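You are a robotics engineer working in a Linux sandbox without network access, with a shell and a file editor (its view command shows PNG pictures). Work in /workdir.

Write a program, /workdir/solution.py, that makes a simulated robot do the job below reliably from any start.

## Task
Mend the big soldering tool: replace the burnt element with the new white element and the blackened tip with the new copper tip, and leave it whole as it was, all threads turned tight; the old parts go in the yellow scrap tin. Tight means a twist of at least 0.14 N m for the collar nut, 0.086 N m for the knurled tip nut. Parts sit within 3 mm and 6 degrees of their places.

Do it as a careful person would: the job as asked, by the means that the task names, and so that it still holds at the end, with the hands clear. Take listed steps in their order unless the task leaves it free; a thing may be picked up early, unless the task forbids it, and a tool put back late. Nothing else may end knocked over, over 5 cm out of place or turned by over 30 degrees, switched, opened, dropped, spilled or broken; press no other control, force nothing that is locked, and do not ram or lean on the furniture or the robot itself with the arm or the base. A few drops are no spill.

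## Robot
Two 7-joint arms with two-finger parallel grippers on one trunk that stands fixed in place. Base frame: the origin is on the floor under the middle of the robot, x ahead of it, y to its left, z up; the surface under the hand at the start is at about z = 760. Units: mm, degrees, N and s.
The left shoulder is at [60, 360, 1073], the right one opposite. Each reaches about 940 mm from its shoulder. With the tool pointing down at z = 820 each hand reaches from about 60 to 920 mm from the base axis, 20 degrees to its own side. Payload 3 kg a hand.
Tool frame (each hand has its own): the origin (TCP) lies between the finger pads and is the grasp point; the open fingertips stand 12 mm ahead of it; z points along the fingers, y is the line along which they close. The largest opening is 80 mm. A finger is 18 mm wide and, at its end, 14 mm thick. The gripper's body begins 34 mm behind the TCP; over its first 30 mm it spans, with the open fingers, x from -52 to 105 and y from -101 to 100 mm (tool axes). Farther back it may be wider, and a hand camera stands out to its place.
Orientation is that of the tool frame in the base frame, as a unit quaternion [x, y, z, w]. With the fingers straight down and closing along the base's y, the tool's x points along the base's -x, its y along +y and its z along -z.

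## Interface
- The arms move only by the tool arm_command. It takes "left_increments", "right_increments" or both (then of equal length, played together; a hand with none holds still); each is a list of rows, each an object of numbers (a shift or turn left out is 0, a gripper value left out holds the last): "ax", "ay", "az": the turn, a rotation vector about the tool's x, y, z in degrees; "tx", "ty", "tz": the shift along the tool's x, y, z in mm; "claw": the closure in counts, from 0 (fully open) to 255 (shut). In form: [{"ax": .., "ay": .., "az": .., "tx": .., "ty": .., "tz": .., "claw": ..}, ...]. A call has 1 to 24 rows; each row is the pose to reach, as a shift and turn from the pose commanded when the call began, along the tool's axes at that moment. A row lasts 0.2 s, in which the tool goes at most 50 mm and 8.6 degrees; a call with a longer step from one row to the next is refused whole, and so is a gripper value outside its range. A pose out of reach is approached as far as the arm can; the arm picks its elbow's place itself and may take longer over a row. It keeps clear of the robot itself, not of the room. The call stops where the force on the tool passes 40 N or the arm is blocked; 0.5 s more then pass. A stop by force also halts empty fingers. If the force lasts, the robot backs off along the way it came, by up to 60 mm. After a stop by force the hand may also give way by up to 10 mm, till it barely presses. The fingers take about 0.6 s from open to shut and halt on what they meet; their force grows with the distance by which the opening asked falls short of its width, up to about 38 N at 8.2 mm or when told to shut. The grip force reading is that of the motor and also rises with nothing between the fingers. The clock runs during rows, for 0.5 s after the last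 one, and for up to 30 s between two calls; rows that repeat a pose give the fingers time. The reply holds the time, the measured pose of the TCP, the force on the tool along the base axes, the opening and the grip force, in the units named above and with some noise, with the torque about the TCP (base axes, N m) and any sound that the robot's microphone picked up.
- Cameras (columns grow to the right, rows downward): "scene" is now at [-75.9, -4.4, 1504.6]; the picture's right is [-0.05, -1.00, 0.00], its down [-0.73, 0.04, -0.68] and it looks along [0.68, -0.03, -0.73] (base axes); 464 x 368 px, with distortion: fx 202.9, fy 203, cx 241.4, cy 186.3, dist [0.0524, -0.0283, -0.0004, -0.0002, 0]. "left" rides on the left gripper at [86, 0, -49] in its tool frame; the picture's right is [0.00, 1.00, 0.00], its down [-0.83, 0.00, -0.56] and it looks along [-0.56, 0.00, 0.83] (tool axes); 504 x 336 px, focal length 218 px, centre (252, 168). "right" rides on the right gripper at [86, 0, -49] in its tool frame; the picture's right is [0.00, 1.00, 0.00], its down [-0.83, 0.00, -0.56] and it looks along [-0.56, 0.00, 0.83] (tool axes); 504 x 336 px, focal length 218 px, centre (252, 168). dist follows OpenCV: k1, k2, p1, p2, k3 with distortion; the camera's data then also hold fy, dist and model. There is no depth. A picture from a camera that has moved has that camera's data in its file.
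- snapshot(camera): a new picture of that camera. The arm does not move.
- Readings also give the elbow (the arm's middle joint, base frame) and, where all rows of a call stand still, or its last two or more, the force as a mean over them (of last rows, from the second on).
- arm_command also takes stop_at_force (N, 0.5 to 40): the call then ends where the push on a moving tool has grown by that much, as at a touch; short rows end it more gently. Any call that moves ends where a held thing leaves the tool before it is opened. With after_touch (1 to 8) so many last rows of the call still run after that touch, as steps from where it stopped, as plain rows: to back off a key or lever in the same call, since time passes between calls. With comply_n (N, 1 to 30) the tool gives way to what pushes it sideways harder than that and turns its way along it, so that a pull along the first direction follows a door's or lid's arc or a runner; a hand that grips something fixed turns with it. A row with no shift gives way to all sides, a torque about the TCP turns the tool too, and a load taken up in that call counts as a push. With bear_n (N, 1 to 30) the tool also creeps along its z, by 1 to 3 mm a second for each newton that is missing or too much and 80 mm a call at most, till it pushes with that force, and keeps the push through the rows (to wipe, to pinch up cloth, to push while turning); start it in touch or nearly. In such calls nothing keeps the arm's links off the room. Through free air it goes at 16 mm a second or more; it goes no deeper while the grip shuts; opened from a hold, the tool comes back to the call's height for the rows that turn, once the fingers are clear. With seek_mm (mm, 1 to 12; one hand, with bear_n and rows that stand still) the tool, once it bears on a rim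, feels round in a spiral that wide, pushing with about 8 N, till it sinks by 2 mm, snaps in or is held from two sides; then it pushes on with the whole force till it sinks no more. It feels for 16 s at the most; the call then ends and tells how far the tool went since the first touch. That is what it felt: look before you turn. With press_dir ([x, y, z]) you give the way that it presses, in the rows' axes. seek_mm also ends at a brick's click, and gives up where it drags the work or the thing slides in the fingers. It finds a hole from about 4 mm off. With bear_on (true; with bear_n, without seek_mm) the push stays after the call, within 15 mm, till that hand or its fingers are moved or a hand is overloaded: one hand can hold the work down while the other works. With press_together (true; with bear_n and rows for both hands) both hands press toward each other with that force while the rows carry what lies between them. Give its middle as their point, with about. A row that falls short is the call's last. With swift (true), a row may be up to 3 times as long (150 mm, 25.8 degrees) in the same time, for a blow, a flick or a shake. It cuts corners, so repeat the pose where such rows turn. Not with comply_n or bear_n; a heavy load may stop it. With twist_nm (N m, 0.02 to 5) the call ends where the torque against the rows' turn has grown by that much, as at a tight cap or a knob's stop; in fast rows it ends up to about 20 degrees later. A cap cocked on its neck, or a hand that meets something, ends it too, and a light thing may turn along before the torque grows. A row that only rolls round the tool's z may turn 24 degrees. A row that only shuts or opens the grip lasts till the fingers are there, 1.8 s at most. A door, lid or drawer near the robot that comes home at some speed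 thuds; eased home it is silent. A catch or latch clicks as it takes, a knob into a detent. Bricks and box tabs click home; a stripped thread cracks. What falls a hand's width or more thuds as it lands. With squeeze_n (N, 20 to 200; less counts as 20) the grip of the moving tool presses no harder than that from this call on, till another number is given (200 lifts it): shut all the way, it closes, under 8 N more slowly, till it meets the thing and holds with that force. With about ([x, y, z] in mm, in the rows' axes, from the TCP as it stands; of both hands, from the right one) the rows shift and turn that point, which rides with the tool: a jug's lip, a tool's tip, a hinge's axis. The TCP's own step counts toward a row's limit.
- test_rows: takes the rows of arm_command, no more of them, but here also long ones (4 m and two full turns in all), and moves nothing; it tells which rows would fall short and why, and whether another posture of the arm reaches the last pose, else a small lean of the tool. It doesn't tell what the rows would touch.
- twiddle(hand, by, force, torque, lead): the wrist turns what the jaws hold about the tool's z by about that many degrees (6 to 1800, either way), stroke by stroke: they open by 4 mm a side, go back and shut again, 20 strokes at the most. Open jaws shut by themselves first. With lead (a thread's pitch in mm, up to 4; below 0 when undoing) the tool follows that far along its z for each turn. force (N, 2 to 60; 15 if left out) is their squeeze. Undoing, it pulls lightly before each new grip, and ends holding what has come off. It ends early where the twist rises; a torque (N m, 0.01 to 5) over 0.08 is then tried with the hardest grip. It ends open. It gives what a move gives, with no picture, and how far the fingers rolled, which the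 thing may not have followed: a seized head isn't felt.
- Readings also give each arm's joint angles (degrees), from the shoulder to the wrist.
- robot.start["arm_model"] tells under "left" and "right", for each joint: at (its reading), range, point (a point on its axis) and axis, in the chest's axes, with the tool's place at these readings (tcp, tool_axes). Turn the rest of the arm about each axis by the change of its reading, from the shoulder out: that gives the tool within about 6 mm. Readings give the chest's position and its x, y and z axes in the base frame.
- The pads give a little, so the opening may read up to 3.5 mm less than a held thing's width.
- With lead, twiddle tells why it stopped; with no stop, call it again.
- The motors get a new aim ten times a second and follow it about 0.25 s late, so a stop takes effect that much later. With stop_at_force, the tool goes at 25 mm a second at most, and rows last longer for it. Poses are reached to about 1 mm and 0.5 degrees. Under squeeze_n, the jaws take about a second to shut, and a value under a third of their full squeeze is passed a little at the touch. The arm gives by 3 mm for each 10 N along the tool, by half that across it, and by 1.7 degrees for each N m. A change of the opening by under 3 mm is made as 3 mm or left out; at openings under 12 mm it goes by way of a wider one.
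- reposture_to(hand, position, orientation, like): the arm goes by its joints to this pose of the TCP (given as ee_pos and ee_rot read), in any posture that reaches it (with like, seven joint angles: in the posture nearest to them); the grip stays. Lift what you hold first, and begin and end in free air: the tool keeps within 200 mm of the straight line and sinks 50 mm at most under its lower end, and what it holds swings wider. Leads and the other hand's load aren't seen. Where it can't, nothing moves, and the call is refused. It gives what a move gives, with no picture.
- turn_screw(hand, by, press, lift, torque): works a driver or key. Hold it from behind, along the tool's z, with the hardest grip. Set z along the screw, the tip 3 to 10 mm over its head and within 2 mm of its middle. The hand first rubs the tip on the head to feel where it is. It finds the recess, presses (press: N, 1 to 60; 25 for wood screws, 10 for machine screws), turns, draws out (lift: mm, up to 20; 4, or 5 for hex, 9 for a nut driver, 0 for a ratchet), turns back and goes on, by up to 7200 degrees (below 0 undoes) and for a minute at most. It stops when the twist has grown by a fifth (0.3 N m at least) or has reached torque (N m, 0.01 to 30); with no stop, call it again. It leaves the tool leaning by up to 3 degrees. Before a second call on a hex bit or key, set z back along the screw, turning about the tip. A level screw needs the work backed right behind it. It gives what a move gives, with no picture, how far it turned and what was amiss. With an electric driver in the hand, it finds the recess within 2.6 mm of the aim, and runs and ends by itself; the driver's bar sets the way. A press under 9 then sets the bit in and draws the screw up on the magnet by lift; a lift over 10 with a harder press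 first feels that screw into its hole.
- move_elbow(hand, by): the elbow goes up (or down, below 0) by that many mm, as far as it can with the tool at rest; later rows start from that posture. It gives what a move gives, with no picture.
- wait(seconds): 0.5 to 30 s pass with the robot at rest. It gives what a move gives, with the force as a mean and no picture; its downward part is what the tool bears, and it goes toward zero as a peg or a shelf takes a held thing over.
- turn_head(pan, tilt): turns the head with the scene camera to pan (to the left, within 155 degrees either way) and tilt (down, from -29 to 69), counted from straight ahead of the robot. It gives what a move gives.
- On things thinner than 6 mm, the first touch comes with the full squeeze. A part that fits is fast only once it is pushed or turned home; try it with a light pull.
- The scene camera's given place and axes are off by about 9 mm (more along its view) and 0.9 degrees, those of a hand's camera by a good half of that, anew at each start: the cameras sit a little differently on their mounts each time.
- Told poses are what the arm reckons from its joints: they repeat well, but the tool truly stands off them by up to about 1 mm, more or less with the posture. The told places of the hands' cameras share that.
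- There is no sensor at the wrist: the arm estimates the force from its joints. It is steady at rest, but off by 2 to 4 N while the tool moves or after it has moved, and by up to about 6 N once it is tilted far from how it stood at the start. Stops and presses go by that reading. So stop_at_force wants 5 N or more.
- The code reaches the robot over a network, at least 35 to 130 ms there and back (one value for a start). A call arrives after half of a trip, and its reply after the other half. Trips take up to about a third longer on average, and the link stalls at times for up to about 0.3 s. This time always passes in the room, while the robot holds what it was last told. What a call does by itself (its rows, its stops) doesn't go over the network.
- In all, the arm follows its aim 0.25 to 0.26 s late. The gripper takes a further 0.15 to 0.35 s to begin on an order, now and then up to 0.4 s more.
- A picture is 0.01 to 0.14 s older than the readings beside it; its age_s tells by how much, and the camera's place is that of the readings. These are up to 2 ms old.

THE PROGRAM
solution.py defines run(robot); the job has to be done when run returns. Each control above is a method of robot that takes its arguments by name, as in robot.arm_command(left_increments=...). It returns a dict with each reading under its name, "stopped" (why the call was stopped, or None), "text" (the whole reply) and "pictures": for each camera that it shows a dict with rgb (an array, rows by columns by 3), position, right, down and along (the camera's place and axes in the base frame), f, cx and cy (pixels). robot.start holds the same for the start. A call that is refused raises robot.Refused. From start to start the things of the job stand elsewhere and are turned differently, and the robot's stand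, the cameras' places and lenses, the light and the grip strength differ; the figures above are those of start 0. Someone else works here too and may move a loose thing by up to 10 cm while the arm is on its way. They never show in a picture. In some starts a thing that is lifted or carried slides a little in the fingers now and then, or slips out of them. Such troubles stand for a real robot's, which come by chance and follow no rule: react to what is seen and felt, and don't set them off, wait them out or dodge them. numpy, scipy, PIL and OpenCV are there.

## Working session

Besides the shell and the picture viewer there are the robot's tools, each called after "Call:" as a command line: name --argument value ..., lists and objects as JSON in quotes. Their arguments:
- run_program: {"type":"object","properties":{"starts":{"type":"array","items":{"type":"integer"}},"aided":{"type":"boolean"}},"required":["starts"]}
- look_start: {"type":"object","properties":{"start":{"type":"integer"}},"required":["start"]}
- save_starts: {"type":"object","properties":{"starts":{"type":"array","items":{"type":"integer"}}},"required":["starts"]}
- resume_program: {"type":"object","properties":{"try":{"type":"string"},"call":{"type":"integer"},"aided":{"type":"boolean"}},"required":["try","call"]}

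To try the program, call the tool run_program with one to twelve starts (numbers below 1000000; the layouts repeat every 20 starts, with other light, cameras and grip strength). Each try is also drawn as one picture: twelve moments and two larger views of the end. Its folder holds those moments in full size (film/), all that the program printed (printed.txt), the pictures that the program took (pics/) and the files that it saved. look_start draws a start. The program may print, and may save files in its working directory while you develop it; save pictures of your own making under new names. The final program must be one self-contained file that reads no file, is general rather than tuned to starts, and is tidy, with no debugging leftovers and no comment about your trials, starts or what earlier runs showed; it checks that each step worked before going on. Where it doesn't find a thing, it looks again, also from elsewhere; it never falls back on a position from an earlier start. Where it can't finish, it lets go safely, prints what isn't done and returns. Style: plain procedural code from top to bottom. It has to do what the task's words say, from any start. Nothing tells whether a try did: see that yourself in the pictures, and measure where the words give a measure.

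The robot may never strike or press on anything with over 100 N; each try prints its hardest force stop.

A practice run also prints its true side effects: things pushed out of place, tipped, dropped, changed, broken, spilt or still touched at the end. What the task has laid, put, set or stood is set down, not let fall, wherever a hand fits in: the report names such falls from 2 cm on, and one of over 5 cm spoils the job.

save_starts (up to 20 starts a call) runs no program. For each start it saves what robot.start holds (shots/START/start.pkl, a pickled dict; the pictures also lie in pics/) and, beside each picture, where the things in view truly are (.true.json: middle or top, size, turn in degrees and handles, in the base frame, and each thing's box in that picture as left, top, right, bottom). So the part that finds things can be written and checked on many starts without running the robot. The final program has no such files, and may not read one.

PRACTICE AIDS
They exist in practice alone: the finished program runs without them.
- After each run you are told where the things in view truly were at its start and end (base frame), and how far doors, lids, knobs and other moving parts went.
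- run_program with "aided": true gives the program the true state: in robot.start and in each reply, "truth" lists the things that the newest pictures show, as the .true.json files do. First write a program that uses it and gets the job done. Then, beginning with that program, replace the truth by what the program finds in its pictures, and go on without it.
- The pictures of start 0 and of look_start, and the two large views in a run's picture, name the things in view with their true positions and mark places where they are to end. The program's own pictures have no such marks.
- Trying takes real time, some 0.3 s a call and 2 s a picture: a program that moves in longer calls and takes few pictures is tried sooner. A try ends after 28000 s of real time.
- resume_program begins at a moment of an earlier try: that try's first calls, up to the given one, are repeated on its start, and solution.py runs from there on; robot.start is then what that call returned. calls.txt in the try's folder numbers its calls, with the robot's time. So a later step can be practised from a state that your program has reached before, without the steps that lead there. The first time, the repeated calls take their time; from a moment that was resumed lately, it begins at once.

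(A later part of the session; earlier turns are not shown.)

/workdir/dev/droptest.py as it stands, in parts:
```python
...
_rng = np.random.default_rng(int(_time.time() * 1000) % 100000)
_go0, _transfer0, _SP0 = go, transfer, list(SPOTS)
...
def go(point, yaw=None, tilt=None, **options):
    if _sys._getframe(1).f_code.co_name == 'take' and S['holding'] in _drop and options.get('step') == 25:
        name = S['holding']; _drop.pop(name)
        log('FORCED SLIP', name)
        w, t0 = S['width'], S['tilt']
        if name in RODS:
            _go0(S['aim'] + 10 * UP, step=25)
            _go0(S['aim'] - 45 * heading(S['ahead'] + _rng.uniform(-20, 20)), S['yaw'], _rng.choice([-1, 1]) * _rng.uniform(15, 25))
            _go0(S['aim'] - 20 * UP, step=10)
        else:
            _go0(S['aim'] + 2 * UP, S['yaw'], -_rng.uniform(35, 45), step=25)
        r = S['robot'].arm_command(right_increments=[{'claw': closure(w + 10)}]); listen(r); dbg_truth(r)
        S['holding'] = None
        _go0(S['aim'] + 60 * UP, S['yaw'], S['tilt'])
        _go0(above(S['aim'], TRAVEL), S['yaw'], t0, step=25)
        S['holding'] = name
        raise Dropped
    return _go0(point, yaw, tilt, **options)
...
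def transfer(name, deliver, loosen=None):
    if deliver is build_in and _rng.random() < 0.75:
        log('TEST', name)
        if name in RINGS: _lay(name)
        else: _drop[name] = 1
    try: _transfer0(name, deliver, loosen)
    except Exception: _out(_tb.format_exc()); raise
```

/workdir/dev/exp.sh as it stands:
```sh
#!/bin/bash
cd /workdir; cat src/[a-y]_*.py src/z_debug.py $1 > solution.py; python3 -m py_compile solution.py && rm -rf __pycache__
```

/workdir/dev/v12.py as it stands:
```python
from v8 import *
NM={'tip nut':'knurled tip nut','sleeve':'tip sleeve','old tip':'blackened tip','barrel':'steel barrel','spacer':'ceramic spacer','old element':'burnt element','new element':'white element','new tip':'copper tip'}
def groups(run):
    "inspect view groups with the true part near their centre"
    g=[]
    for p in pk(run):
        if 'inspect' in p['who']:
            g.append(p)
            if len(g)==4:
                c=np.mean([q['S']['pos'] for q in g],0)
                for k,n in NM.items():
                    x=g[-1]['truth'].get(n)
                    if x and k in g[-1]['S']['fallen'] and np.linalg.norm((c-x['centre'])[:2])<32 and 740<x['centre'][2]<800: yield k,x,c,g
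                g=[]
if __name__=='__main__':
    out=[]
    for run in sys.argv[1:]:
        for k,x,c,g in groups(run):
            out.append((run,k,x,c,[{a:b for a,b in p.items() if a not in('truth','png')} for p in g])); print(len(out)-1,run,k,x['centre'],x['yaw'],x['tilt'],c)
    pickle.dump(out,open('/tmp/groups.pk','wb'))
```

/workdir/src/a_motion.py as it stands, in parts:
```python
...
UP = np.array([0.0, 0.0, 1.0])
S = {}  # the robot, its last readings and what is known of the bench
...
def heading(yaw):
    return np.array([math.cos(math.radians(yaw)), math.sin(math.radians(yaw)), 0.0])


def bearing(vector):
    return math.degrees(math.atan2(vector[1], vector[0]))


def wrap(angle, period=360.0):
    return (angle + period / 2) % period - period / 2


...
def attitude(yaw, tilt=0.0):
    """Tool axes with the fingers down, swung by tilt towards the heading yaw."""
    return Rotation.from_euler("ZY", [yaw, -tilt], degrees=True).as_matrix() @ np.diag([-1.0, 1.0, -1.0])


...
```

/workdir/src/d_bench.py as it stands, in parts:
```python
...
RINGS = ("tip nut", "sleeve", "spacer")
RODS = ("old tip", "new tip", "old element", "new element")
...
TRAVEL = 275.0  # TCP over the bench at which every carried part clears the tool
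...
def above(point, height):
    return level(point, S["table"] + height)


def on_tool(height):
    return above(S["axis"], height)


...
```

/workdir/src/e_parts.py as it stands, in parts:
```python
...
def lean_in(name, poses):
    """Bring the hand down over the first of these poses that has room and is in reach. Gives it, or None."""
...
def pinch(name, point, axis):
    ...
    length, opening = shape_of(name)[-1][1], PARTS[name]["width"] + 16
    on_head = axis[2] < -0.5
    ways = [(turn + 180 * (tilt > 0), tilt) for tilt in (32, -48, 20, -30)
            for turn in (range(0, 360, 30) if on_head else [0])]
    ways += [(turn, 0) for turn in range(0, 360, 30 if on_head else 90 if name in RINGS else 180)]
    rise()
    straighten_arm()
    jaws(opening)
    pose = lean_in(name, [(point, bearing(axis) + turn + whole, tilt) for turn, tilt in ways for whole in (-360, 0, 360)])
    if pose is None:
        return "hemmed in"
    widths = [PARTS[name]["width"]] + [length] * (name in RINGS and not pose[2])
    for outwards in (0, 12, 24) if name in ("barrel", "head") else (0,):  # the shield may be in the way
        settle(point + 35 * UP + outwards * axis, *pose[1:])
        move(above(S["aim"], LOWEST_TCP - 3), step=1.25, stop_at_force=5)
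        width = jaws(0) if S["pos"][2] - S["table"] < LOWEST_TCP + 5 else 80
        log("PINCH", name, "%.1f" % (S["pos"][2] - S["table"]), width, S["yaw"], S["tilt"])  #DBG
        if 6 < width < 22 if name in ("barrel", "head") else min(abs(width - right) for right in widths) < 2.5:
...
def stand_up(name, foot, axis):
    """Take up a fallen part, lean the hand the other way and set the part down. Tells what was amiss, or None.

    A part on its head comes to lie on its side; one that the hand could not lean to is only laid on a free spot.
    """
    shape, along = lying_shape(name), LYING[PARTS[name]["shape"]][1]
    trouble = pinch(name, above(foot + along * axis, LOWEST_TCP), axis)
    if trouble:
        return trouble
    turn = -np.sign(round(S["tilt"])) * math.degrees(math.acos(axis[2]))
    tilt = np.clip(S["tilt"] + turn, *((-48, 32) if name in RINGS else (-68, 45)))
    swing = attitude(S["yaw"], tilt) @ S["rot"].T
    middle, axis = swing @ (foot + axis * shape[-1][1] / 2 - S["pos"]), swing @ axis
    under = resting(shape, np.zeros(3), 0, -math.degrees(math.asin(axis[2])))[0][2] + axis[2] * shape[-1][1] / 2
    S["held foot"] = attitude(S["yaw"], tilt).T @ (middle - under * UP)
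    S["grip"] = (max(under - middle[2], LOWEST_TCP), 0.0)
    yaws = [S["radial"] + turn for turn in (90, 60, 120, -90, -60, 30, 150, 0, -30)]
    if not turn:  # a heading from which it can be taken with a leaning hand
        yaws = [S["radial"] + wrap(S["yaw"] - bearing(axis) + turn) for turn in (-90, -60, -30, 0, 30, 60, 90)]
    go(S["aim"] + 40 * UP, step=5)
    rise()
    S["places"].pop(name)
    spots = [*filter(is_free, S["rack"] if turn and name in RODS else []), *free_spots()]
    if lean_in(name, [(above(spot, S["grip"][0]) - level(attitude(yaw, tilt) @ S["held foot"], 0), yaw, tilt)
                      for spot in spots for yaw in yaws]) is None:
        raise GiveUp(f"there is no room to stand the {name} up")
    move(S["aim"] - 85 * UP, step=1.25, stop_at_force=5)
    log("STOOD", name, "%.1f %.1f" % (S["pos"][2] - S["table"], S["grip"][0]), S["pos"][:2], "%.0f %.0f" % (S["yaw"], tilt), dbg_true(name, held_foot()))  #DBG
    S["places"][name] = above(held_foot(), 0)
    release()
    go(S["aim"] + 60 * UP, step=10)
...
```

```bash
cd /workdir
python3 - <<'EOF'
p='src/e_parts.py'; s=open(p).read()
old=s[s.index('    turn = -np.sign(round(S["tilt"]))'):s.index('    swing = attitude(S["yaw"], tilt) @ S["rot"].T')]
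new='''    turn = -np.sign(S["tilt"]) * math.degrees(math.acos(axis[2]))
    tilt = np.clip(S["tilt"] + turn, *((-48, 32) if name in RINGS else (-68, 45)))
    rights = abs(tilt - S["tilt"]) > (83 if name in RODS else 60)
    tilt = tilt if rights else S["tilt"]
'''
s=s.replace(old,new)
s=s.replace('''    if not turn:  # a heading''','''    if not rights:  # a heading''').replace('if turn and name in RODS','if rights and name in RODS')
s=s.replace('''    pose = lean_in(name, [(point, bearing(axis) + turn + whole, tilt) for turn, tilt in ways for whole in (-360, 0, 360)])
''','''    pose = lean_in(name, [(point, S["radial"] + 45 + wrap(bearing(axis) + turn - S["radial"] - 45), tilt)
                          for turn, tilt in ways])
''')
open(p,'w').write(s)
p='dev/droptest.py'; s=open(p).read()
s=s.replace('''            _go0(S['aim'] + 10 * UP, step=25)
            _go0(S['aim'] - 45 * heading(S['ahead'] + _rng.uniform(-20, 20)), S['yaw'], _rng.choice([-1, 1]) * _rng.uniform(15, 25))
            _go0(S['aim'] - 20 * UP, step=10)
''','''            _go0(above(S['aim'], TRAVEL))
            spot = on_tool(0) + 25 * heading(S['ahead']) - 140 * heading(S['ahead'] + 90)
            _go0(above(spot, TRAVEL), S['ahead'] + 170)
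            _go0(above(spot, 70), S['yaw'], _rng.choice([-1, 1]) * _rng.uniform(15, 25))
            _go0(above(spot, 45), step=10)
''').replace("if deliver is build_in and _rng.random() < 0.75:","if deliver is build_in and name != 'new element' and _rng.random() < (0.4 if name in RODS else 0.75):")
open(p,'w').write(s)
EOF
sed -n '/^def stand_up/,/^def find_again/p' src/e_parts.py; dev/exp.sh dev/droptest.py
```

```text
def stand_up(name, foot, axis):
    """Take up a fallen part, lean the hand the other way and set the part down. Tells what was amiss, or None.

    A part on its head comes to lie on its side; one that the hand could not lean to is only laid on a free spot.
    """
    shape, along = lying_shape(name), LYING[PARTS[name]["shape"]][1]
    trouble = pinch(name, above(foot + along * axis, LOWEST_TCP), axis)
    if trouble:
        return trouble
    turn = -np.sign(S["tilt"]) * math.degrees(math.acos(axis[2]))
    tilt = np.clip(S["tilt"] + turn, *((-48, 32) if name in RINGS else (-68, 45)))
    rights = abs(tilt - S["tilt"]) > (83 if name in RODS else 60)
    tilt = tilt if rights else S["tilt"]
    swing = attitude(S["yaw"], tilt) @ S["rot"].T
    middle, axis = swing @ (foot + axis * shape[-1][1] / 2 - S["pos"]), swing @ axis
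    under = resting(shape, np.zeros(3), 0, -math.degrees(math.asin(axis[2])))[0][2] + axis[2] * shape[-1][1] / 2
    S["held foot"] = attitude(S["yaw"], tilt).T @ (middle - under * UP)
    S["grip"] = (max(under - middle[2], LOWEST_TCP), 0.0)
    yaws = [S["radial"] + turn for turn in (90, 60, 120, -90, -60, 30, 150, 0, -30)]
    if not rights:  # a heading from which it can be taken with a leaning hand
        yaws = [S["radial"] + wrap(S["yaw"] - bearing(axis) + turn) for turn in (-90, -60, -30, 0, 30, 60, 90)]
    go(S["aim"] + 40 * UP, step=5)
    rise()
    S["places"].pop(name)
    spots = [*filter(is_free, S["rack"] if rights and name in RODS else []), *free_spots()]
    if lean_in(name, [(above(spot, S["grip"][0]) - level(attitude(yaw, tilt) @ S["held foot"], 0), yaw, tilt)
                      for spot in spots for yaw in yaws]) is None:
        raise GiveUp(f"there is no room to stand the {name} up")
    move(S["aim"] - 85 * UP, step=1.25, stop_at_force=5)
    log("STOOD", name, "%.1f %.1f" % (S["pos"][2] - S["table"], S["grip"][0]), S["pos"][:2], "%.0f %.0f" % (S["yaw"], tilt), dbg_true(name, held_foot()))  #DBG
    S["places"][name] = above(held_foot(), 0)
    release()
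    go(S["aim"] + 60 * UP, step=10)
    rise()
    return None


def find_again(name):
```

Call:
run_program --starts '[200,202,203,205,208,213]' --aided true

```text
start 200: the program ran to its end; ended at 1234 s after 573 calls; force stops 0; side effects: none; picture: runs/050_start200/film.png
truly, at the start (base frame, mm): steel barrel middle [566.0, -141.0, 907.0], turned -135.0 degrees; vented heat shield middle [566.0, -141.0, 894.0], turned -135.0 degrees; copper tip middle [686.0, -64.0, 790.0], turned 45.0 degrees; tip sleeve middle [566.0, -141.0, 949.0], turned -135.0 degrees; white element middle [658.0, -92.0, 793.0], turned 45.0 degrees; collar nut middle [566.0, -141.0, 867.0], turned -135.0 degrees; knurled tip nut middle [566.0, -141.0, 936.0], turned -135.0 degrees; blackened tip middle [566.0, -141.0, 951.0], turned -135.0 degrees; scrap top [534.0, -53.0, 764.0], turned 58.0 degrees; soldering tool leaflet middle [691.0, -305.0, 888.0], turned -135.0 degrees; yellow scrap tin middle [534.0, -53.0, 771.0], turned 58.0 degrees; black plant pot middle [976.0, -484.0, 1055.0], turned 50.0 degrees; black plant pot middle [976.0, -484.0, 1045.0], turned 80.0 degrees; black plant pot middle [976.0, -484.0, 1035.0], turned 50.0 degrees; black plant pot middle [976.0, -484.0, 1025.0], turned 110.0 degrees; black plant pot middle [976.0, -484.0, 1015.0], turned 80.0 degrees
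truly, at the end (base frame, mm): ceramic spacer middle [566.0, -142.0, 868.0], turned -118.0 degrees; steel barrel middle [478.0, -287.0, 774.0], turned -5.0 degrees; vented heat shield middle [478.0, -288.0, 778.0], turned -6.0 degrees; copper tip middle [686.0, -64.0, 790.0], turned 45.0 degrees; tip sleeve middle [427.0, -259.0, 769.0], turned 15.0 degrees; white element middle [566.0, -141.0, 883.0], turned -31.0 degrees; collar nut middle [476.0, -300.0, 779.0], turned 174.0 degrees; knurled tip nut middle [396.0, -227.0, 768.0], turned 35.0 degrees; burnt element middle [557.0, -66.0, 770.0], turned 144.0 degrees; blackened tip middle [541.0, -38.0, 769.0], turned 160.0 degrees; scrap top [534.0, -53.0, 764.0], turned 58.0 degrees
truly, parts that move: dispenser cold tap lever turns from 0 (shut) to 25 (open) degrees: -0 at the start, -0 to -0 on the way, -0 at the end; dispenser hot tap lever turns from 0 (shut) to 25 (open) degrees: -0 at the start, -0 to -0 on the way, -0 at the end
Stopped because there is no room for the hand round the barrel. Not done: put back barrel, shield and collar; fit the copper tip; put back the sleeve; put back the tip nut; tighten the tip nut; tighten the collar nut; take the hand clear.

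start 202: the program ran to its end; ended at 3192 s after 1398 calls; force stops 0; side effects: bi sleeve on the floor; picture: runs/050_start202/film.png
truly, at the start (base frame, mm): steel barrel middle [450.0, -50.0, 907.0], turned -90.0 degrees; vented heat shield middle [450.0, -50.0, 894.0], turned -90.0 degrees; copper tip middle [480.0, 90.0, 790.0], turned 90.0 degrees; tip sleeve middle [450.0, -50.0, 949.0], turned -90.0 degrees; white element middle [480.0, 50.0, 793.0], turned 90.0 degrees; collar nut middle [450.0, -50.0, 867.0], turned -90.0 degrees; knurled tip nut middle [450.0, -50.0, 936.0], turned -90.0 degrees; blackened tip middle [450.0, -50.0, 951.0], turned -90.0 degrees; scrap top [409.0, 143.0, 764.0], turned -96.0 degrees; dispenser cold tap lever middle [651.0, 225.0, 1021.0], turned to -0.0 degrees (shut 0.0, open 25.0); dispenser hot tap lever middle [651.0, 335.0, 1021.0], turned to -0.0 degrees (shut 0.0, open 25.0); white water dispenser middle [768.0, 280.0, 1056.0], turned 90.0 degrees; soldering tool leaflet middle [654.0, -77.0, 888.0], turned -90.0 degrees
truly, at the end (base frame, mm): steel barrel middle [450.0, -49.0, 907.0], turned -168.0 degrees; vented heat shield middle [449.0, -50.0, 894.0], turned -148.0 degrees; copper tip middle [449.0, -49.0, 951.0], turned -72.0 degrees; tip sleeve middle [1062.0, -565.0, 6.0], turned -21.0 degrees; white element middle [450.0, -50.0, 883.0], turned 15.0 degrees; collar nut middle [450.0, -50.0, 874.0], turned 92.0 degrees; knurled tip nut middle [346.0, -195.0, 768.0], turned 91.0 degrees; burnt element middle [381.0, 147.0, 770.0], turned -24.0 degrees; blackened tip middle [415.0, 162.0, 769.0], turned -14.0 degrees; scrap top [409.0, 143.0, 764.0], turned -96.0 degrees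; dispenser hot tap lever middle [651.0, 335.0, 1021.0], turned to -0.0 degrees (shut 0.0, open 25.0); dispenser cold tap lever middle [651.0, 225.0, 1021.0], turned to -0.0 degrees (shut 0.0, open 25.0); soldering tool leaflet middle [654.0, -77.0, 888.0], turned -90.0 degrees; white water dispenser middle [768.0, 280.0, 1056.0], turned 90.0 degrees
truly, parts that move: dispenser cold tap lever turns from 0 (shut) to 25 (open) degrees: -0 at the start, -0 to -0 on the way, -0 at the end; dispenser hot tap lever turns from 0 (shut) to 25 (open) degrees: -0 at the start, -0 to -0 on the way, -0 at the end
The part could not be set aside: .
Stopped because . Not done: put back the sleeve; put back the tip nut; tighten the tip nut; tighten the collar nut; take the hand clear.

start 203: the program ran to its end; ended at 1311 s after 620 calls; force stops 0; side effects: none; picture: runs/050_start203/film.png
truly, at the start (base frame, mm): steel barrel middle [636.0, -142.0, 907.0], turned -135.0 degrees; vented heat shield middle [636.0, -142.0, 894.0], turned -135.0 degrees; copper tip middle [757.0, -64.0, 790.0], turned 45.0 degrees; tip sleeve middle [636.0, -142.0, 949.0], turned -135.0 degrees; white element middle [728.0, -92.0, 793.0], turned 45.0 degrees; collar nut middle [636.0, -142.0, 867.0], turned -135.0 degrees; knurled tip nut middle [636.0, -142.0, 936.0], turned -135.0 degrees; blackened tip middle [636.0, -142.0, 951.0], turned -135.0 degrees; scrap top [701.0, 20.0, 764.0], turned -135.0 degrees; soldering tool leaflet middle [761.0, -305.0, 888.0], turned -135.0 degrees; yellow scrap tin middle [701.0, 20.0, 771.0], turned -135.0 degrees; dispenser cold tap lever middle [973.0, -89.0, 1021.0], turned to -0.0 degrees (shut 0.0, open 25.0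); dispenser hot tap lever middle [1051.0, -12.0, 1021.0], turned to -0.0 degrees (shut 0.0, open 25.0)
truly, at the end (base frame, mm): ceramic spacer middle [537.0, -188.0, 774.0], turned 35.0 degrees; steel barrel middle [536.0, -354.0, 773.0], turned 164.0 degrees; copper tip middle [757.0, -64.0, 790.0], turned 45.0 degrees; tip sleeve middle [460.0, -171.0, 769.0], turned -112.0 degrees; white element middle [636.0, -142.0, 883.0], turned -33.0 degrees; collar nut middle [539.0, -345.0, 779.0], turned 170.0 degrees; knurled tip nut middle [467.0, -227.0, 768.0], turned 33.0 degrees; burnt element middle [731.0, 26.0, 770.0], turned 149.0 degrees; blackened tip middle [705.0, 40.0, 769.0], turned 110.0 degrees; scrap top [702.0, 20.0, 764.0], turned -135.0 degrees
truly, parts that move: dispenser cold tap lever turns from 0 (shut) to 25 (open) degrees: -0 at the start, -0 to -0 on the way, -0 at the end; dispenser hot tap lever turns from 0 (shut) to 25 (open) degrees: -0 at the start, -0 to -0 on the way, -0 at the end
Stopped because there is no room for the hand round the barrel. Not done: put back the spacer; put back barrel, shield and collar; fit the copper tip; put back the sleeve; put back the tip nut; tighten the tip nut; tighten the collar nut; take the hand clear.

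start 205: the program ran to its end; ended at 2087 s after 890 calls; force stops 0; side effects: none; picture: runs/050_start205/film.png
truly, at the start (base frame, mm): steel barrel middle [530.0, -35.0, 907.0], turned -135.0 degrees; vented heat shield middle [530.0, -35.0, 894.0], turned -135.0 degrees; copper tip middle [651.0, 42.0, 790.0], turned 45.0 degrees; tip sleeve middle [530.0, -35.0, 949.0], turned -135.0 degrees; white element middle [622.0, 14.0, 793.0], turned 45.0 degrees; collar nut middle [530.0, -35.0, 867.0], turned -135.0 degrees; knurled tip nut middle [530.0, -35.0, 936.0], turned -135.0 degrees; blackened tip middle [530.0, -35.0, 951.0], turned -135.0 degrees; scrap top [523.0, 74.0, 764.0], turned -174.0 degrees; black plant pot middle [940.0, -378.0, 1055.0], turned 50.0 degrees; black plant pot middle [940.0, -378.0, 1045.0], turned 80.0 degrees; black plant pot middle [940.0, -378.0, 1035.0], turned 50.0 degrees; black plant pot middle [940.0, -378.0, 1025.0], turned 110.0 degrees; black plant pot middle [940.0, -378.0, 1015.0], turned 80.0 degrees; soldering tool leaflet middle [655.0, -198.0, 888.0], turned -135.0 degrees; black plant pot middle [940.0, -378.0, 1006.0], turned 50.0 degrees
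truly, at the end (base frame, mm): ceramic spacer middle [530.0, -35.0, 868.0], turned -126.0 degrees; steel barrel middle [445.0, -174.0, 774.0], turned -34.0 degrees; vented heat shield middle [447.0, -172.0, 778.0], turned -34.0 degrees; copper tip middle [651.0, 42.0, 790.0], turned 45.0 degrees; tip sleeve middle [393.0, -153.0, 769.0], turned -124.0 degrees; white element middle [530.0, -35.0, 883.0], turned -18.0 degrees; collar nut middle [438.0, -184.0, 779.0], turned -35.0 degrees; knurled tip nut middle [440.0, -265.0, 768.0], turned -23.0 degrees; burnt element middle [529.0, 56.0, 770.0], turned 85.0 degrees; blackened tip middle [511.0, 79.0, 769.0], turned 66.0 degrees; scrap top [523.0, 73.0, 764.0], turned -174.0 degrees
truly, parts that move: dispenser cold tap lever turns from 0 (shut) to 25 (open) degrees: -0 at the start, -0 to -0 on the way, -0 at the end; dispenser hot tap lever turns from 0 (shut) to 25 (open) degrees: -0 at the start, -0 to -0 on the way, -0 at the end
Stopped because there is no room for the hand round the barrel. Not done: put back barrel, shield and collar; fit the copper tip; put back the sleeve; put back the tip nut; tighten the tip nut; tighten the collar nut; take the hand clear.

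start 208: the program ran to its end; ended at 1764 s after 730 calls; force stops 0; side effects: none; picture: runs/050_start208/film.png
truly, at the start (base frame, mm): steel barrel middle [450.0, -150.0, 907.0], turned -90.0 degrees; vented heat shield middle [450.0, -150.0, 894.0], turned -90.0 degrees; copper tip middle [480.0, -10.0, 790.0], turned 90.0 degrees; tip sleeve middle [450.0, -150.0, 949.0], turned -90.0 degrees; white element middle [480.0, -50.0, 793.0], turned 90.0 degrees; collar nut middle [450.0, -150.0, 867.0], turned -90.0 degrees; knurled tip nut middle [450.0, -150.0, 936.0], turned -90.0 degrees; scrap top [421.0, 60.0, 764.0], turned 89.0 degrees; dispenser cold tap lever middle [651.0, 125.0, 1021.0], turned to -0.0 degrees (shut 0.0, open 25.0); dispenser hot tap lever middle [651.0, 235.0, 1021.0], turned to -0.0 degrees (shut 0.0, open 25.0); white water dispenser middle [768.0, 180.0, 1056.0], turned 90.0 degrees; soldering tool leaflet middle [654.0, -177.0, 888.0], turned -90.0 degrees
truly, at the end (base frame, mm): ceramic spacer middle [450.0, -150.0, 868.0], turned -82.0 degrees; steel barrel middle [441.0, -226.0, 790.0], turned 146.0 degrees; vented heat shield middle [444.0, -230.0, 781.0], turned 136.0 degrees; copper tip middle [480.0, -10.0, 790.0], turned 90.0 degrees; tip sleeve middle [436.0, -329.0, 769.0], turned 60.0 degrees; white element middle [480.0, -50.0, 793.0], turned 90.0 degrees; collar nut middle [444.0, -231.0, 776.0], turned -134.0 degrees; knurled tip nut middle [391.0, -330.0, 768.0], turned 80.0 degrees; burnt element middle [450.0, -150.0, 883.0], turned -89.0 degrees; blackened tip middle [426.0, 73.0, 769.0], turned 164.0 degrees; scrap top [421.0, 60.0, 764.0], turned 89.0 degrees; soldering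 tool leaflet middle [654.0, -177.0, 888.0], turned -90.0 degrees; dispenser hot tap lever middle [651.0, 235.0, 1021.0], turned to -0.0 degrees (shut 0.0, open 25.0); yellow scrap tin middle [421.0, 60.0, 771.0], turned 89.0 degrees; dispenser cold tap lever middle [651.0, 125.0, 1021.0], turned to -0.0 degrees (shut 0.0, open 25.0)
truly, parts that move: dispenser cold tap lever turns from 0 (shut) to 25 (open) degrees: -0 at the start, -0 to -0 on the way, -0 at the end; dispenser hot tap lever turns from 0 (shut) to 25 (open) degrees: -0 at the start, -0 to -0 on the way, -0 at the end
Stopped because the barrel could not be moved. Not done: lift off barrel, shield and collar; take off the spacer; scrap the burnt element; fit the white element; push the element home; put back the spacer; put back barrel, shield and collar; fit the copper tip; put back the sleeve; put back the tip nut; tighten the tip nut; tighten the collar nut; take the hand clear.

start 213: the program ran to its end; ended at 1504 s after 724 calls; force stops 0; side effects: none; picture: runs/050_start213/film.png
truly, at the start (base frame, mm): steel barrel middle [566.0, -71.0, 907.0], turned -135.0 degrees; vented heat shield middle [566.0, -71.0, 894.0], turned -135.0 degrees; copper tip middle [686.0, 7.0, 790.0], turned 45.0 degrees; tip sleeve middle [566.0, -71.0, 949.0], turned -135.0 degrees; white element middle [658.0, -21.0, 793.0], turned 45.0 degrees; collar nut middle [566.0, -71.0, 867.0], turned -135.0 degrees; knurled tip nut middle [566.0, -71.0, 936.0], turned -135.0 degrees; blackened tip middle [566.0, -71.0, 951.0], turned -135.0 degrees; scrap top [631.0, 91.0, 764.0], turned -135.0 degrees; soldering tool leaflet middle [691.0, -234.0, 888.0], turned -135.0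 degrees
truly, at the end (base frame, mm): ceramic spacer middle [566.0, -71.0, 868.0], turned 107.0 degrees; steel barrel middle [465.0, -220.0, 773.0], turned -91.0 degrees; vented heat shield middle [453.0, -218.0, 776.0], turned -98.0 degrees; copper tip middle [686.0, 7.0, 790.0], turned 45.0 degrees; tip sleeve middle [428.0, -189.0, 769.0], turned -121.0 degrees; white element middle [566.0, -71.0, 883.0], turned -31.0 degrees; collar nut middle [457.0, -218.0, 779.0], turned 83.0 degrees; knurled tip nut middle [389.0, -100.0, 768.0], turned 46.0 degrees; burnt element middle [640.0, 94.0, 770.0], turned -38.0 degrees; scrap top [631.0, 91.0, 764.0], turned -135.0 degrees; soldering tool leaflet middle [691.0, -234.0, 888.0], turned -135.0 degrees
truly, parts that move: dispenser cold tap lever turns from 0 (shut) to 25 (open) degrees: -0 at the start, -0 to -0 on the way, -0 at the end; dispenser hot tap lever turns from 0 (shut) to 25 (open) degrees: -0 at the start, -0 to -0 on the way, -0 at the end
Stopped because there is no room for the hand round the barrel. Not done: put back barrel, shield and collar; fit the copper tip; put back the sleeve; put back the tip nut; tighten the tip nut; tighten the collar nut; take the hand clear.
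```

```bash
cd /workdir; grep -n -E "^  # (STEP|TEST|FORCED|DROPPED|INSPECT|PINCH|STOOD|MAKE|MISSED|STUCK|SPACER|HOLD)" runs/050_start208/log.txt | cut -c1-170 | sed -n '7,32p'
```

```text
224:  # STEP scrap the blackened tip
263:  # STEP undo the collar nut
356:  # STEP lift off barrel, shield and collar
379:  # SPACER 0.27
386:  # DROPPED barrel [ 495.5 -320.5 1034. ] true [ -52.5   91.5 -279. ] yaw 144 tilt 157
415:  # INSPECT barrel [ 443.7 -230.9] h174 up 0.27 0.13 [ 429.5 -237.4  777.7] 27/-0; flip 0.03 true [ 441. -226.  754.] yaw 145 tilt 152
427:  # INSPECT barrel [ 449.9 -244.2] h174 up 0.27 0.14 [ 453.2 -247.8  778.4] 118/-0; flip 0.07 true [ 441. -226.  754.] yaw 145 tilt 152
443:  # MISSED barrel stopped in row 3 (right hand): the force on the tool changed by as much as was asked; the commanded pose now lies on the row's line, as far along as
477:  # INSPECT barrel [ 443.1 -230.5] h174 up 0.27 0.13 [ 430.  -237.9  778. ] 28/-0; flip 0.02 true [ 441. -226.  754.] yaw 146 tilt 152
489:  # INSPECT barrel [ 453.3 -241.5] h174 up 0.26 0.13 [ 438.5 -221.1  778.7] -61/-0; flip 0.04 true [ 441. -226.  754.] yaw 146 tilt 152
503:  # MISSED barrel stopped in row 3 (right hand): the force on the tool changed by as much as was asked; the commanded pose now lies on the row's line, as far along as
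533:  # INSPECT barrel [ 444.6 -230. ] h175 up 0.27 0.13 [ 429.9 -238.5  777.9] 28/-0; flip 0.03 true [ 441. -226.  754.] yaw 145 tilt 152
545:  # INSPECT barrel [ 449.6 -243.1] h175 up 0.27 0.13 [ 452.  -248.3  778.8] 115/-0; flip 0.07 true [ 441. -226.  754.] yaw 145 tilt 152
561:  # MISSED barrel stopped in row 3 (right hand): the force on the tool changed by as much as was asked; the commanded pose now lies on the row's line, as far along as
587:  # INSPECT barrel [ 443.1 -230.8] h174 up 0.28 0.13 [ 430.3 -237.7  777.4] 28/-0; flip 0.04 true [ 441. -227.  754.] yaw 145 tilt 152
599:  # INSPECT barrel [ 453.1 -241.4] h175 up 0.28 0.15 [ 453.7 -248.1  778.7] 118/-0; flip 0.07 true [ 441. -227.  754.] yaw 145 tilt 152
615:  # MISSED barrel stopped in row 3 (right hand): the force on the tool changed by as much as was asked; the commanded pose now lies on the row's line, as far along as
643:  # INSPECT barrel [ 444.4 -229.8] h175 up 0.26 0.13 [ 432.1 -237.1  778. ] 28/-0; flip 0.04 true [ 441. -226.  754.] yaw 146 tilt 152
659:  # MISSED barrel stopped in row 4 (right hand): the force on the tool changed by as much as was asked; the commanded pose now lies on the row's line, as far along as
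685:  # INSPECT barrel [ 443.1 -230.4] h174 up 0.27 0.13 [ 430.7 -237.6  778. ] 28/-0; flip 0.03 true [ 441. -226.  754.] yaw 146 tilt 151
698:  # MISSED barrel stopped in row 3 (right hand): the force on the tool changed by as much as was asked; the commanded pose now lies on the row's line, as far along as
723:  # INSPECT barrel [ 443.3 -230.2] h174 up 0.26 0.13 [ 431.9 -237.   777.3] 29/-0; flip 0.03 true [ 441. -226.  754.] yaw 146 tilt 151
738:  # MISSED barrel stopped in row 3 (right hand): the force on the tool changed by as much as was asked; the commanded pose now lies on the row's line, as far along as
765:  # INSPECT barrel [ 443.1 -230.2] h174 up 0.26 0.13 [ 431.9 -237.1  777.8] 28/-0; flip 0.04 true [ 441. -226.  754.] yaw 146 tilt 151
777:  # INSPECT barrel [ 453.3 -240.8] h174 up 0.26 0.14 [ 453.5 -247.4  778.9] 118/-0; flip 0.06 true [ 441. -226.  754.] yaw 146 tilt 151
790:  # MISSED barrel stopped in row 3 (right hand): the force on the tool changed by as much as was asked; the commanded pose now lies on the row's line, as far along as
```

```bash
cd /workdir && for s in 200 202 203 205 213; do echo == $s; grep -E "^  # (TEST|FORCED|DROPPED|INSPECT|PINCH|STOOD|MAKE|MISSED|STUCK)" runs/050_start$s/log.txt | awk '!/INSPECT/{print;next} {for(i=1;i<=NF;i++) if($i=="up" && ($(i+2)>0.2||$(i+1)>0.2)) print}' | sed -E 's/^  # //; s/ +/ /g; s/INSPECT [a-z ]+\[[^]]*\]/I/; s/\.[0-9]+ ([0-9-]+)\.[0-9]+ [0-9.]+\]/ \1]/' | cut -c1-110 | head -30; done
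```

```text
== 200
TEST barrel
FORCED SLIP barrel
DROPPED barrel [ 475.2 -292.7 1034. ] true [ -13.2 0.7 -284. ] yaw -99 tilt 99
I h99 up 0.07 0.28 [ 428.7 -283. 779.1] -15/-0; flip 0.06 true [ 462. -292. 750.] yaw -99 tilt 99
I h99 up 0.08 0.28 [ 429 -283] -15/-0; flip 0.07 true [ 462. -292. 750.] yaw -99 tilt 99
I h99 up 0.08 0.30 [ 429.2 -283. 779.6] -15/-0; flip 0.07 true [ 462. -292. 750.] yaw -99 tilt 99
I h98 up 0.08 0.28 [ 429 -283] -14/-0; flip 0.06 true [ 462. -292. 750.] yaw -99 tilt 99
PINCH barrel 13.7 23.0 -15.000000000000028 0.0
PINCH barrel 13.4 12.5 -15.000000000000028 0.0
STOOD barrel 13.5 16.0 [ 480.6 -257.8] 84 0 true [ 1. 7.2 -9.6] yaw -2 tilt 99
I h98 up 0.07 0.27 [ 473.4 -315.6 779. ] 82/-0; flip 0.08 true [ 478. -287. 754.] yaw -5 tilt 92
I h98 up 0.07 0.30 [ 476 -285] -96/-0; flip 0.06 true [ 478. -287. 754.] yaw -5 tilt 92
I h99 up 0.06 0.26 [ 473 -315] 84/-0; flip 0.08 true [ 478. -287. 754.] yaw -5 tilt 92
I h99 up 0.06 0.27 [ 473 -315] 84/-0; flip 0.08 true [ 478. -287. 754.] yaw -5 tilt 92
MAKE ROOM barrel []
== 202
TEST spacer
PINCH spacer 15.0 28.8 239.99999999999997 32.0
STOOD spacer 24.3 16.5 [ 332.1 -204.3] 134 -48 true [ 0.7 0.8 -2.9] yaw -176 tilt 80
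TESTLAY spacer None
I h100 up 0.04 0.47 [ 320.5 -183.7 776. ] 0/90; flip -0.06 true(old) [ 337. -209. 765.] yaw -176 tilt 80
PINCH spacer 15.1 28.5 180.00000000000003 32.0
STOOD spacer 16.9 17.0 [ 340.9 -189.8] 129 -48 true [-0.1 0.4 -2. ] yaw -140 tilt 100
I h100 up -0.09 0.37 [ 335 -188] -53/-0; flip 0.06 true [ 341. -195. 760.] yaw -142 tilt 90
PINCH spacer 15.3 28.8 127.49999999999997 32.0
STOOD spacer 15.0 16.0 [ 345. -194.5] 129 -48 true [0 0] yaw -142 tilt 10
I h100 up 0.48 -0.00 [ 342 -192] 0/90; flip -0.06 true [ 344. -192. 760.] yaw -147 tilt 0
TEST barrel
FORCED SLIP barrel
DROPPED barrel [ 494.9 -219.8 1036. ] true [ -11.9 -6.2 -282. ] yaw -58 tilt 91
I h100 up 0.08 0.26 [ 461 -236] 28/-0; flip 0.07 true [ 483. -226. 754.] yaw -58 tilt 91
I h99 up 0.08 0.26 [ 461 -236] 27/-0; flip 0.06 true [ 483. -226. 754.] yaw -58 tilt 91
I h99 up 0.08 0.30 [ 461 -236] 28/-0; flip 0.04 true [ 483. -226. 754.] yaw -58 tilt 91
PINCH barrel 13.8 12.5 28.5 0.0
STOOD barrel 12.5 16.0 [ 517. -228.5] -22 0 true [-0.6 0.9 -5.1] yaw -111 tilt 92
I h99 up 0.08 0.27 [ 471 -212] -21/-0; flip 0.05 true [ 494. -220. 753.] yaw -111 tilt 93
I h100 up 0.08 0.28 [ 471 -212] -21/-0; flip 0.05 true [ 494. -220. 753.] yaw -111 tilt 93
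I h101 up 0.07 0.29 [ 471.1 -213. 779.6] -21/-0; flip 0.05 true [ 494. -220. 753.] yaw -111 tilt 93
PINCH barrel 12.7 12.5 -21.0 0.0
STOOD barrel 13.1 16.0 [ 516.7 -228.4] -21 0 true [-1.3 0.8 -7. ] yaw -111 tilt 93
I h99 up 0.09 0.29 [ 471.4 -210.5 780. ] -21/-0; flip 0.06 true [ 493. -219. 753.] yaw -111 tilt 93
I h100 up 0.09 0.28 [ 471 -210] -21/-0; flip 0.06 true [ 493. -219. 753.] yaw -111 tilt 93
I h98 up 0.08 0.28 [ 471 -210] -22/-0; flip 0.05 true [ 493. -219. 753.] yaw -111 tilt 93
PINCH barrel 12.7 12.5 -21.0 0.0
STOOD barrel 12.7 16.0 [ 517.2 -228.8] -21 0 true [-2.6 1.1 -7.1] yaw -110 tilt 93
I h99 up 0.08 0.28 [ 471 -210] -22/-0; flip 0.06 true [ 492. -219. 753.] yaw -110 tilt 93
== 203
TEST spacer
PINCH spacer 13.4 28.6 0.0 32.0
STOOD spacer 16.7 16.3 [ 537. -181.7] 124 -48 true [ 0.6 -2.3 -6.4] yaw 16 tilt 80
TESTLAY spacer None
I h94 up -0.10 0.36 [ 542. -194.8 775.1] 124/-0; flip 0.04 true [ 537. -188. 756.] yaw 35 tilt 90
MAKE ROOM spacer ['tip nut', 'barrel']
DROPPED barrel [ 545 -295] true [ -9.8 -57.9 -173.6] yaw 164 tilt 92
I h94 up 0.08 0.25 [ 541 -329] -101/-0; flip 0.05 true [ 536. -354. 753.] yaw 164 tilt 93
I h94 up 0.09 0.27 [ 541 -329] -101/-0; flip 0.05 true [ 536. -354. 753.] yaw 164 tilt 93
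I h94 up 0.07 0.26 [ 542. -329.6 780.9] -101/-0; flip 0.07 true [ 536. -354. 753.] yaw 164 tilt 93
MAKE ROOM barrel ['sleeve']
I h94 up 0.08 0.25 [ 541 -329] -99/-0; flip 0.05 true [ 536. -354. 753.] yaw 164 tilt 93
I h93 up 0.08 0.26 [ 542. -329.6 780.7] -101/-0; flip 0.06 true [ 536. -354. 753.] yaw 164 tilt 93
I h93 up 0.08 0.27 [ 542 -329] -101/-0; flip 0.06 true [ 536. -354. 753.] yaw 164 tilt 93
MAKE ROOM barrel []
== 205
TEST barrel
FORCED SLIP barrel
DROPPED barrel [ 441. -189.7 1033.9] true [ -17. -6.3 -286.9] yaw -108 tilt 101
I h95 up 0.08 0.30 [ 385. -190.5 779.5] -12/-0; flip 0.05 true [ 424. -196. 747.] yaw -108 tilt 101
PINCH barrel 13.1 23.6 -12.000000000000028 0.0
PINCH barrel 13.6 23.2 -12.000000000000028 0.0
PINCH barrel 13.1 12.7 -12.000000000000028 0.0
STOOD barrel 14.8 16.0 [ 463.1 -146.4] 64 0 true [ 5.5 12.6 -12. ] yaw -36 tilt 105
I h93 up 0.07 0.28 [ 430 -197] 58/-0; flip 0.07 true [ 444. -172. 754.] yaw -29 tilt 92
I h130 up 0.09 0.27 [ 430 -197] 58/-0; flip 0.06 true [ 444. -172. 754.] yaw -29 tilt 92
I h94 up 0.07 0.27 [ 430 -197] 60/-0; flip 0.07 true [ 444. -172. 754.] yaw -29 tilt 92
PINCH barrel 15.2 23.2 58.5 -30.0
PINCH barrel 27.2 80 58.43886992541661 -29.616342788172986
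PINCH barrel 42.7 80 58.5 -30.0
I h94 up 0.08 0.28 [ 430 -197] 57/-0; flip 0.06 true [ 445. -174. 754.] yaw -34 tilt 92
I h130 up 0.10 0.28 [ 446 -171] -122/-0; flip 0.05 true [ 445. -174. 754.] yaw -34 tilt 92
I h94 up 0.08 0.28 [ 430 -197] 57/-0; flip 0.06 true [ 445. -174. 754.] yaw -34 tilt 92
I h93 up 0.08 0.28 [ 430 -197] 56/-0; flip 0.06 true [ 445. -174. 754.] yaw -34 tilt 92
PINCH barrel 15.5 23.2 57.0 -30.0
PINCH barrel 26.8 80 57.23310332540376 -29.60490025319619
PINCH barrel 46.9 80 56.55528816560718 -29.786542987043628
I h93 up 0.08 0.29 [ 430. -197.9 779. ] 56/-0; flip 0.06 true [ 445. -174. 754.] yaw -34 tilt 92
I h129 up 0.09 0.27 [ 447.8 -171.9 779. ] -125/-0; flip 0.06 true [ 445. -174. 754.] yaw -34 tilt 92
I h93 up 0.07 0.28 [ 430 -197] 56/-0; flip 0.07 true [ 445. -174. 754.] yaw -34 tilt 92
I h94 up 0.07 0.28 [ 429.7 -197.9 779. ] 54/-0; flip 0.08 true [ 445. -174. 754.] yaw -34 tilt 92
MAKE ROOM barrel ['tip nut']
DROPPED tip nut [ 361 -121] true [ 76.6 -143.1 -154.9] yaw -8 tilt 174
I h94 up 0.33 0.50 [ 441 -266] 0/90; flip 0.01 true [ 440. -265. 760.] yaw -23 tilt 180
MAKE ROOM tip nut ['barrel']
I h128 up 0.09 0.28 [ 447 -171] -125/-0; flip 0.04 true [ 445. -174. 754.] yaw -34 tilt 92
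== 213
TEST spacer
PINCH spacer 13.8 28.5 0.0 32.0
STOOD spacer 16.6 16.5 [ 440.8 -112.6] 134 -48 true [ 0.7 0.1 -6.6] yaw 26 tilt 80
TESTLAY spacer None
I h128 up -0.09 0.41 [ 447.1 -124. 775.5] 135/-0; flip 0.07 true [ 442. -117. 756.] yaw 44 tilt 90
PINCH spacer 14.1 28.8 -44.99999999999997 32.0
STOOD spacer 13.6 16.0 [ 388.4 -100.5] 120 -48 true [ 0.5 -1. -0.6] yaw 138 tilt 10
I h92 up 0.51 0.01 [386 -97] 0/90; flip -0.08 true [387. -97. 760.] yaw 137 tilt 0
TEST barrel
FORCED SLIP barrel
DROPPED barrel [ 477 -223] true [ -12.2 3.9 -283.5] yaw -91 tilt 92
I h93 up 0.08 0.27 [ 440 -216] -7/-0; flip 0.06 true [ 465. -220. 753.] yaw -91 tilt 92
I h93 up 0.08 0.27 [ 440 -216] -6/-0; flip 0.06 true [ 465. -220. 753.] yaw -91 tilt 92
I h93 up 0.07 0.28 [ 440 -216] -6/-0; flip 0.07 true [ 465. -220. 753.] yaw -91 tilt 92
MAKE ROOM barrel ['tip nut']
I h92 up 0.07 0.27 [ 440 -216] -7/-0; flip 0.06 true [ 465. -220. 753.] yaw -91 tilt 92
I h92 up 0.08 0.28 [ 440.5 -217. 780.2] -6/-0; flip 0.05 true [ 465. -220. 753.] yaw -91 tilt 92
I h93 up 0.08 0.28 [ 440.6 -217. 780.3] -7/-0; flip 0.06 true [ 465. -220. 753.] yaw -91 tilt 92
MAKE ROOM barrel []
```

```bash
cd /workdir && f() { grep -B$3 -m$4 "# DROPPED $2" runs/$1/log.txt | tail -$(($3+1)) | sed -E 's/ e [^ ]+ er [^ ]+//; s/ J .*[0-9]( |$)/ /' | cut -c1-150; echo; }; f 050_start208 barrel 22 1; f 050_start203 barrel 11 1; f 050_start205 "tip nut" 10 1; f 049_start202 spacer 8 1; grep -c DROPPED runs/050_start202/log.txt; grep -E "DROPPED|FORCED" runs/050_start202/log.txt | cut -c1-120
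```

```text
256 settle<take<transfer p 449.4,-151.5,954.4 y35 t0 F 1,-2.3,0.3 M 0.23,-0.05,-0.1 w 28.8 g 0.0 
257 settle<take<transfer p 450.1,-149.6,954.8 y35 t0 F 0.8,-1.5,0.4 M 0.06,-0.03,-0.03 w 28.8 g 0.0 
258 settle<take<transfer p 449.9,-149.7,954.7 y35 t0 F 0.8,-1.6,0.6 M 0.07,-0.04,-0.04 w 28.8 g 0.0 
259 take<transfer<transfer p 449,-149.9,932.2 y35 t0 F 1.2,-0.6,0.7 M 0.05,-0.02,0.26 w 28.8 g 0.2 
260 jaws<take<transfer p 448.9,-150,932 y35 t0 F 0.6,-0.9,1.2 M 0.03,-0.01,0.17 w 12.7 g 33.4 
      T barrel:449,-150,876-938/-75/0 shield:450,-150,878-910/-75/0
  # HELD barrel grip [-0.7 -0.  57.5] true-est [ 0.4  0.  -1.5] tilt 0
261 take<transfer<transfer p 448.9,-150,938 y35 t0 F 1.1,-1.8,-0.2 M 0.22,0.02,-0.19 w 12.7 g 32.9 
      T barrel:449,-150,882-944/-75/0 shield:449,-150,884-916/-75/0
262 take<transfer<transfer p 449.1,-150.3,970.2 y35 t0 F 0.3,-1.4,0 M 0.15,0.02,0.04 w 12.7 g 33.3 
      T barrel:450,-150,914-976/-75/0 shield:450,-150,916-948/-75/0 collar:450,-150,889-921/-178/0
263 leave_spacer<take<transfer p 448.7,-150,970.6 y35 t0 F 0.4,-2.9,-0.1 M 0.24,-0.08,0.02 w 12.7 g 33.2 
      T barrel:449,-150,915-977/-75/0 shield:449,-150,917-949/-75/0
264 snap right leave_spacer<take<transfer
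      T spacer:450,-150,860-876/-82/0
  # SPACER 0.27
265 take<transfer<transfer p 448.7,-150.3,1033.1 y35 t0 F 0.1,-2.1,-1.3 M 0.14,0.02,0.12 w 12.7 g 33.1 
      T barrel:449,-151,977-1039/-75/0 shield:449,-151,979-1011/-75/0 collar:449,-150,952-984/-178/0
266 park<transfer<transfer p 495.5,-320.5,1034 y36 t-0 F 1.2,-0.4,0.6 M 0.03,0.05,0 w 0.0 g 25.8 
     | heard: thud, thud
     | stopped in row 5 (right hand): the held thing left the tool; the commanded pose is now the measured one
      T barrel:443,-229,755-827/144/157 shield:446,-234,761-797/138/173 collar:447,-235,760-792/-131/180
  # DROPPED barrel [ 495.5 -320.5 1034. ] true [ -52.5   91.5 -279. ] yaw 144 tilt 157

428 take<transfer<transfer p 546.2,-295.2,819.3 y-10 t0 F 1,-0.5,-0.6 M -0.03,0.18,0.07 w 29.4 g 0.1 
429 jaws<take<transfer p 546.1,-295.2,819.3 y-10 t0 F 0.9,-0.9,-1.1 M 0.02,0.09,0.04 w 13.2 g 31.9 
      T barrel:547,-296,760-822/-109/0 shield:547,-296,762-794/-109/0 collar:547,-296,760-791/145/0
  # HELD barrel grip [-0.6  0.  58.3] true-est [-0.6 -0.3  1. ] tilt 0
430 take<transfer<transfer p 546.1,-295.5,825.1 y-10 t0 F 1.2,-0.4,-0.5 M 0.11,0.12,-0.12 w 13.2 g 31.8 
      T barrel:547,-297,766-828/-109/0 shield:546,-296,768-800/-109/0
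431 take<transfer<transfer p 546,-294.9,856.7 y-10 t0 F 0.3,-1.4,-1.3 M 0.18,0.08,-0.01 w 13.2 g 31.3 
      T barrel:546,-296,797-859/-109/0 shield:546,-296,799-831/-109/0 collar:546,-296,772-804/145/0
432 take<transfer<transfer p 545.8,-295.1,926.6 y-10 t0 F 0.1,-1.6,-0.9 M 0.16,-0.05,0 w 0.0 g 21.9 
     | stopped in row 4 (right hand): the held thing left the tool; the commanded pose is now the measured one
      T barrel:536,-353,753-793/164/92 shield:540,-342,755-797/170/90 collar:539,-345,751-808/170/90
  # DROPPED barrel [ 545.8 -295.1  926.6] true [  -9.8  -57.9 -173.6] yaw 164 tilt 92

     | hardest press of base, trunk or arm so far: 47 N
      T knurled:360,-122,766-783/51/1
736 take<transfer<transfer p 361.8,-122.5,815.3 y-10 t0 F 0.4,0.6,-0.9 M -0.01,0.25,0.08 w 20.1 g 40.7 
     | hardest press of base, trunk or arm so far: 47 N
      T knurled:360,-122,798-815/51/1
737 take<transfer<transfer p 361.4,-121.9,933.9 y-10 t-0 F 0.3,1.5,-0.8 M -0.09,0.2,0.15 w 0.0 g 30.1 
     | heard: thud
     | hardest press of base, trunk or arm so far: 47 N
     | stopped in row 5 (right hand): the held thing left the tool; the commanded pose is now the measured one
      T knurled:438,-265,779-799/-8/174
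  # DROPPED tip nut [ 361.4 -121.9  933.9] true [  76.6 -143.1 -154.9] yaw -8 tilt 174

283 jaws<take<transfer p 449.3,-49.7,879.9 y35 t-36 F 3,0.9,0.5 M -0.12,0.11,0 w 28.2 g 33.7 
      T spacer:450,-49,860-876/-79/0 burnt:450,-49,850-916/-88/0
  # HELD spacer grip [-11.2  -0.   15.8] true-est [-1.2  0.  -0.2] tilt 0
284 take<transfer<transfer p 449.5,-50.1,886.4 y35 t-36 F 2.4,2.2,1.2 M -0.3,0.01,-0.01 w 28.2 g 34.2 
      T spacer:450,-50,866-882/-79/0
285 take<transfer<transfer p 449.7,-49.9,914.3 y35 t-36 F 2.4,0.6,2.1 M -0.15,-0.06,-0.1 w 7.4 g 34.1 
     | stopped in row 8 (right hand): the held thing left the tool; the commanded pose is now the measured one
      T spacer:450,-50,861-877/-75/0 burnt:450,-50,851-917/-88/0
  # DROPPED spacer [449.7 -49.9 914.3] true [  0.3  -0.1 -53.3] yaw -75 tilt 0

2
  # FORCED SLIP barrel
  # DROPPED barrel [ 494.9 -219.8 1036. ] true [ -11.9   -6.2 -282. ] yaw -58 tilt 91
  # FORCED SLIP new tip
  # DROPPED new tip [ 475.4 -189.7 1035.3] true [ -42.4   -1.3 -282.3] yaw -116 tilt 96
```

```bash
cd /workdir
cd dev && python3 v12.py 050_start200 050_start202 050_start203 050_start205 050_start208 050_start213 > /tmp/list.txt; python3 - <<'EOF'
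import pickle,numpy as np
G=pickle.load(open('/tmp/groups.pk','rb')); keep=[];seen=set()
for g in G:
    key=(g[0],g[1],tuple(np.round(np.array(g[2]['centre'])/6)))
    if key not in seen: seen.add(key); keep.append(g)
pickle.dump(keep,open('/tmp/groups.pk','wb'))
for i,g in enumerate(keep): print(i,g[0][4:],g[1],g[2]['centre'],g[2]['tilt'],round(g[3][2]-760))
EOF
```

```text
(no output)
```

```bash
cd /workdir/dev && sed -i "s/if 'inspect' in p\['who'\]:/if 'inspect' in p['who'] or 'look_all_round' in p['who']:/; s/<32 and 740/<70 and c[2]<1000 and 740/" v12.py && python3 v12.py 050_start200 050_start202 050_start203 050_start205 050_start208 050_start213 > /tmp/list.txt; python3 - <<'EOF'
import pickle,numpy as np
G=pickle.load(open('/tmp/groups.pk','rb')); keep=[];seen=set()
for g in sorted(G,key=lambda g:(g[0],np.linalg.norm((g[3]-g[2]['centre'])[:2]))):
    key=(g[0],g[1],tuple(np.round(np.array(g[2]['centre'])/6)))
    if key not in seen: seen.add(key); keep.append(g)
pickle.dump(keep,open('/tmp/groups.pk','wb'))
for i,g in enumerate(keep): print(i,g[0][4:],g[1],g[2]['centre'],g[2]['tilt'],round(g[3][2]-760))
EOF
```

```text
0 start200 barrel [462.0, -292.0, 774.0] 99 94
1 start200 barrel [478.0, -287.0, 774.0] 92 94
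2 start202 spacer [344.0, -192.0, 768.0] 0 96
3 start202 new tip [391.0, -230.0, 789.0] 0 95
4 start202 barrel [393.0, -233.0, 791.0] 0 96
5 start202 spacer [341.0, -195.0, 774.0] 90 95
6 start202 barrel [492.0, -219.0, 773.0] 93 95
7 start202 new tip [433.0, -191.0, 765.0] 96 96
8 start202 new tip [416.0, -267.0, 765.0] 96 95
9 start202 barrel [483.0, -226.0, 774.0] 91 94
10 start202 barrel [494.0, -220.0, 773.0] 93 94
11 start202 barrel [386.0, -230.0, 773.0] 93 96
12 start202 spacer [337.0, -209.0, 784.0] 80 95
13 start203 spacer [537.0, -188.0, 774.0] 90 96
14 start203 barrel [536.0, -354.0, 773.0] 93 95
15 start205 barrel [445.0, -174.0, 774.0] 92 95
16 start205 barrel [424.0, -196.0, 773.0] 101 95
17 start208 barrel [441.0, -226.0, 790.0] 152 173
18 start213 spacer [387.0, -97.0, 768.0] 0 96
19 start213 barrel [465.0, -220.0, 773.0] 92 96
20 start213 spacer [442.0, -117.0, 774.0] 90 131
```

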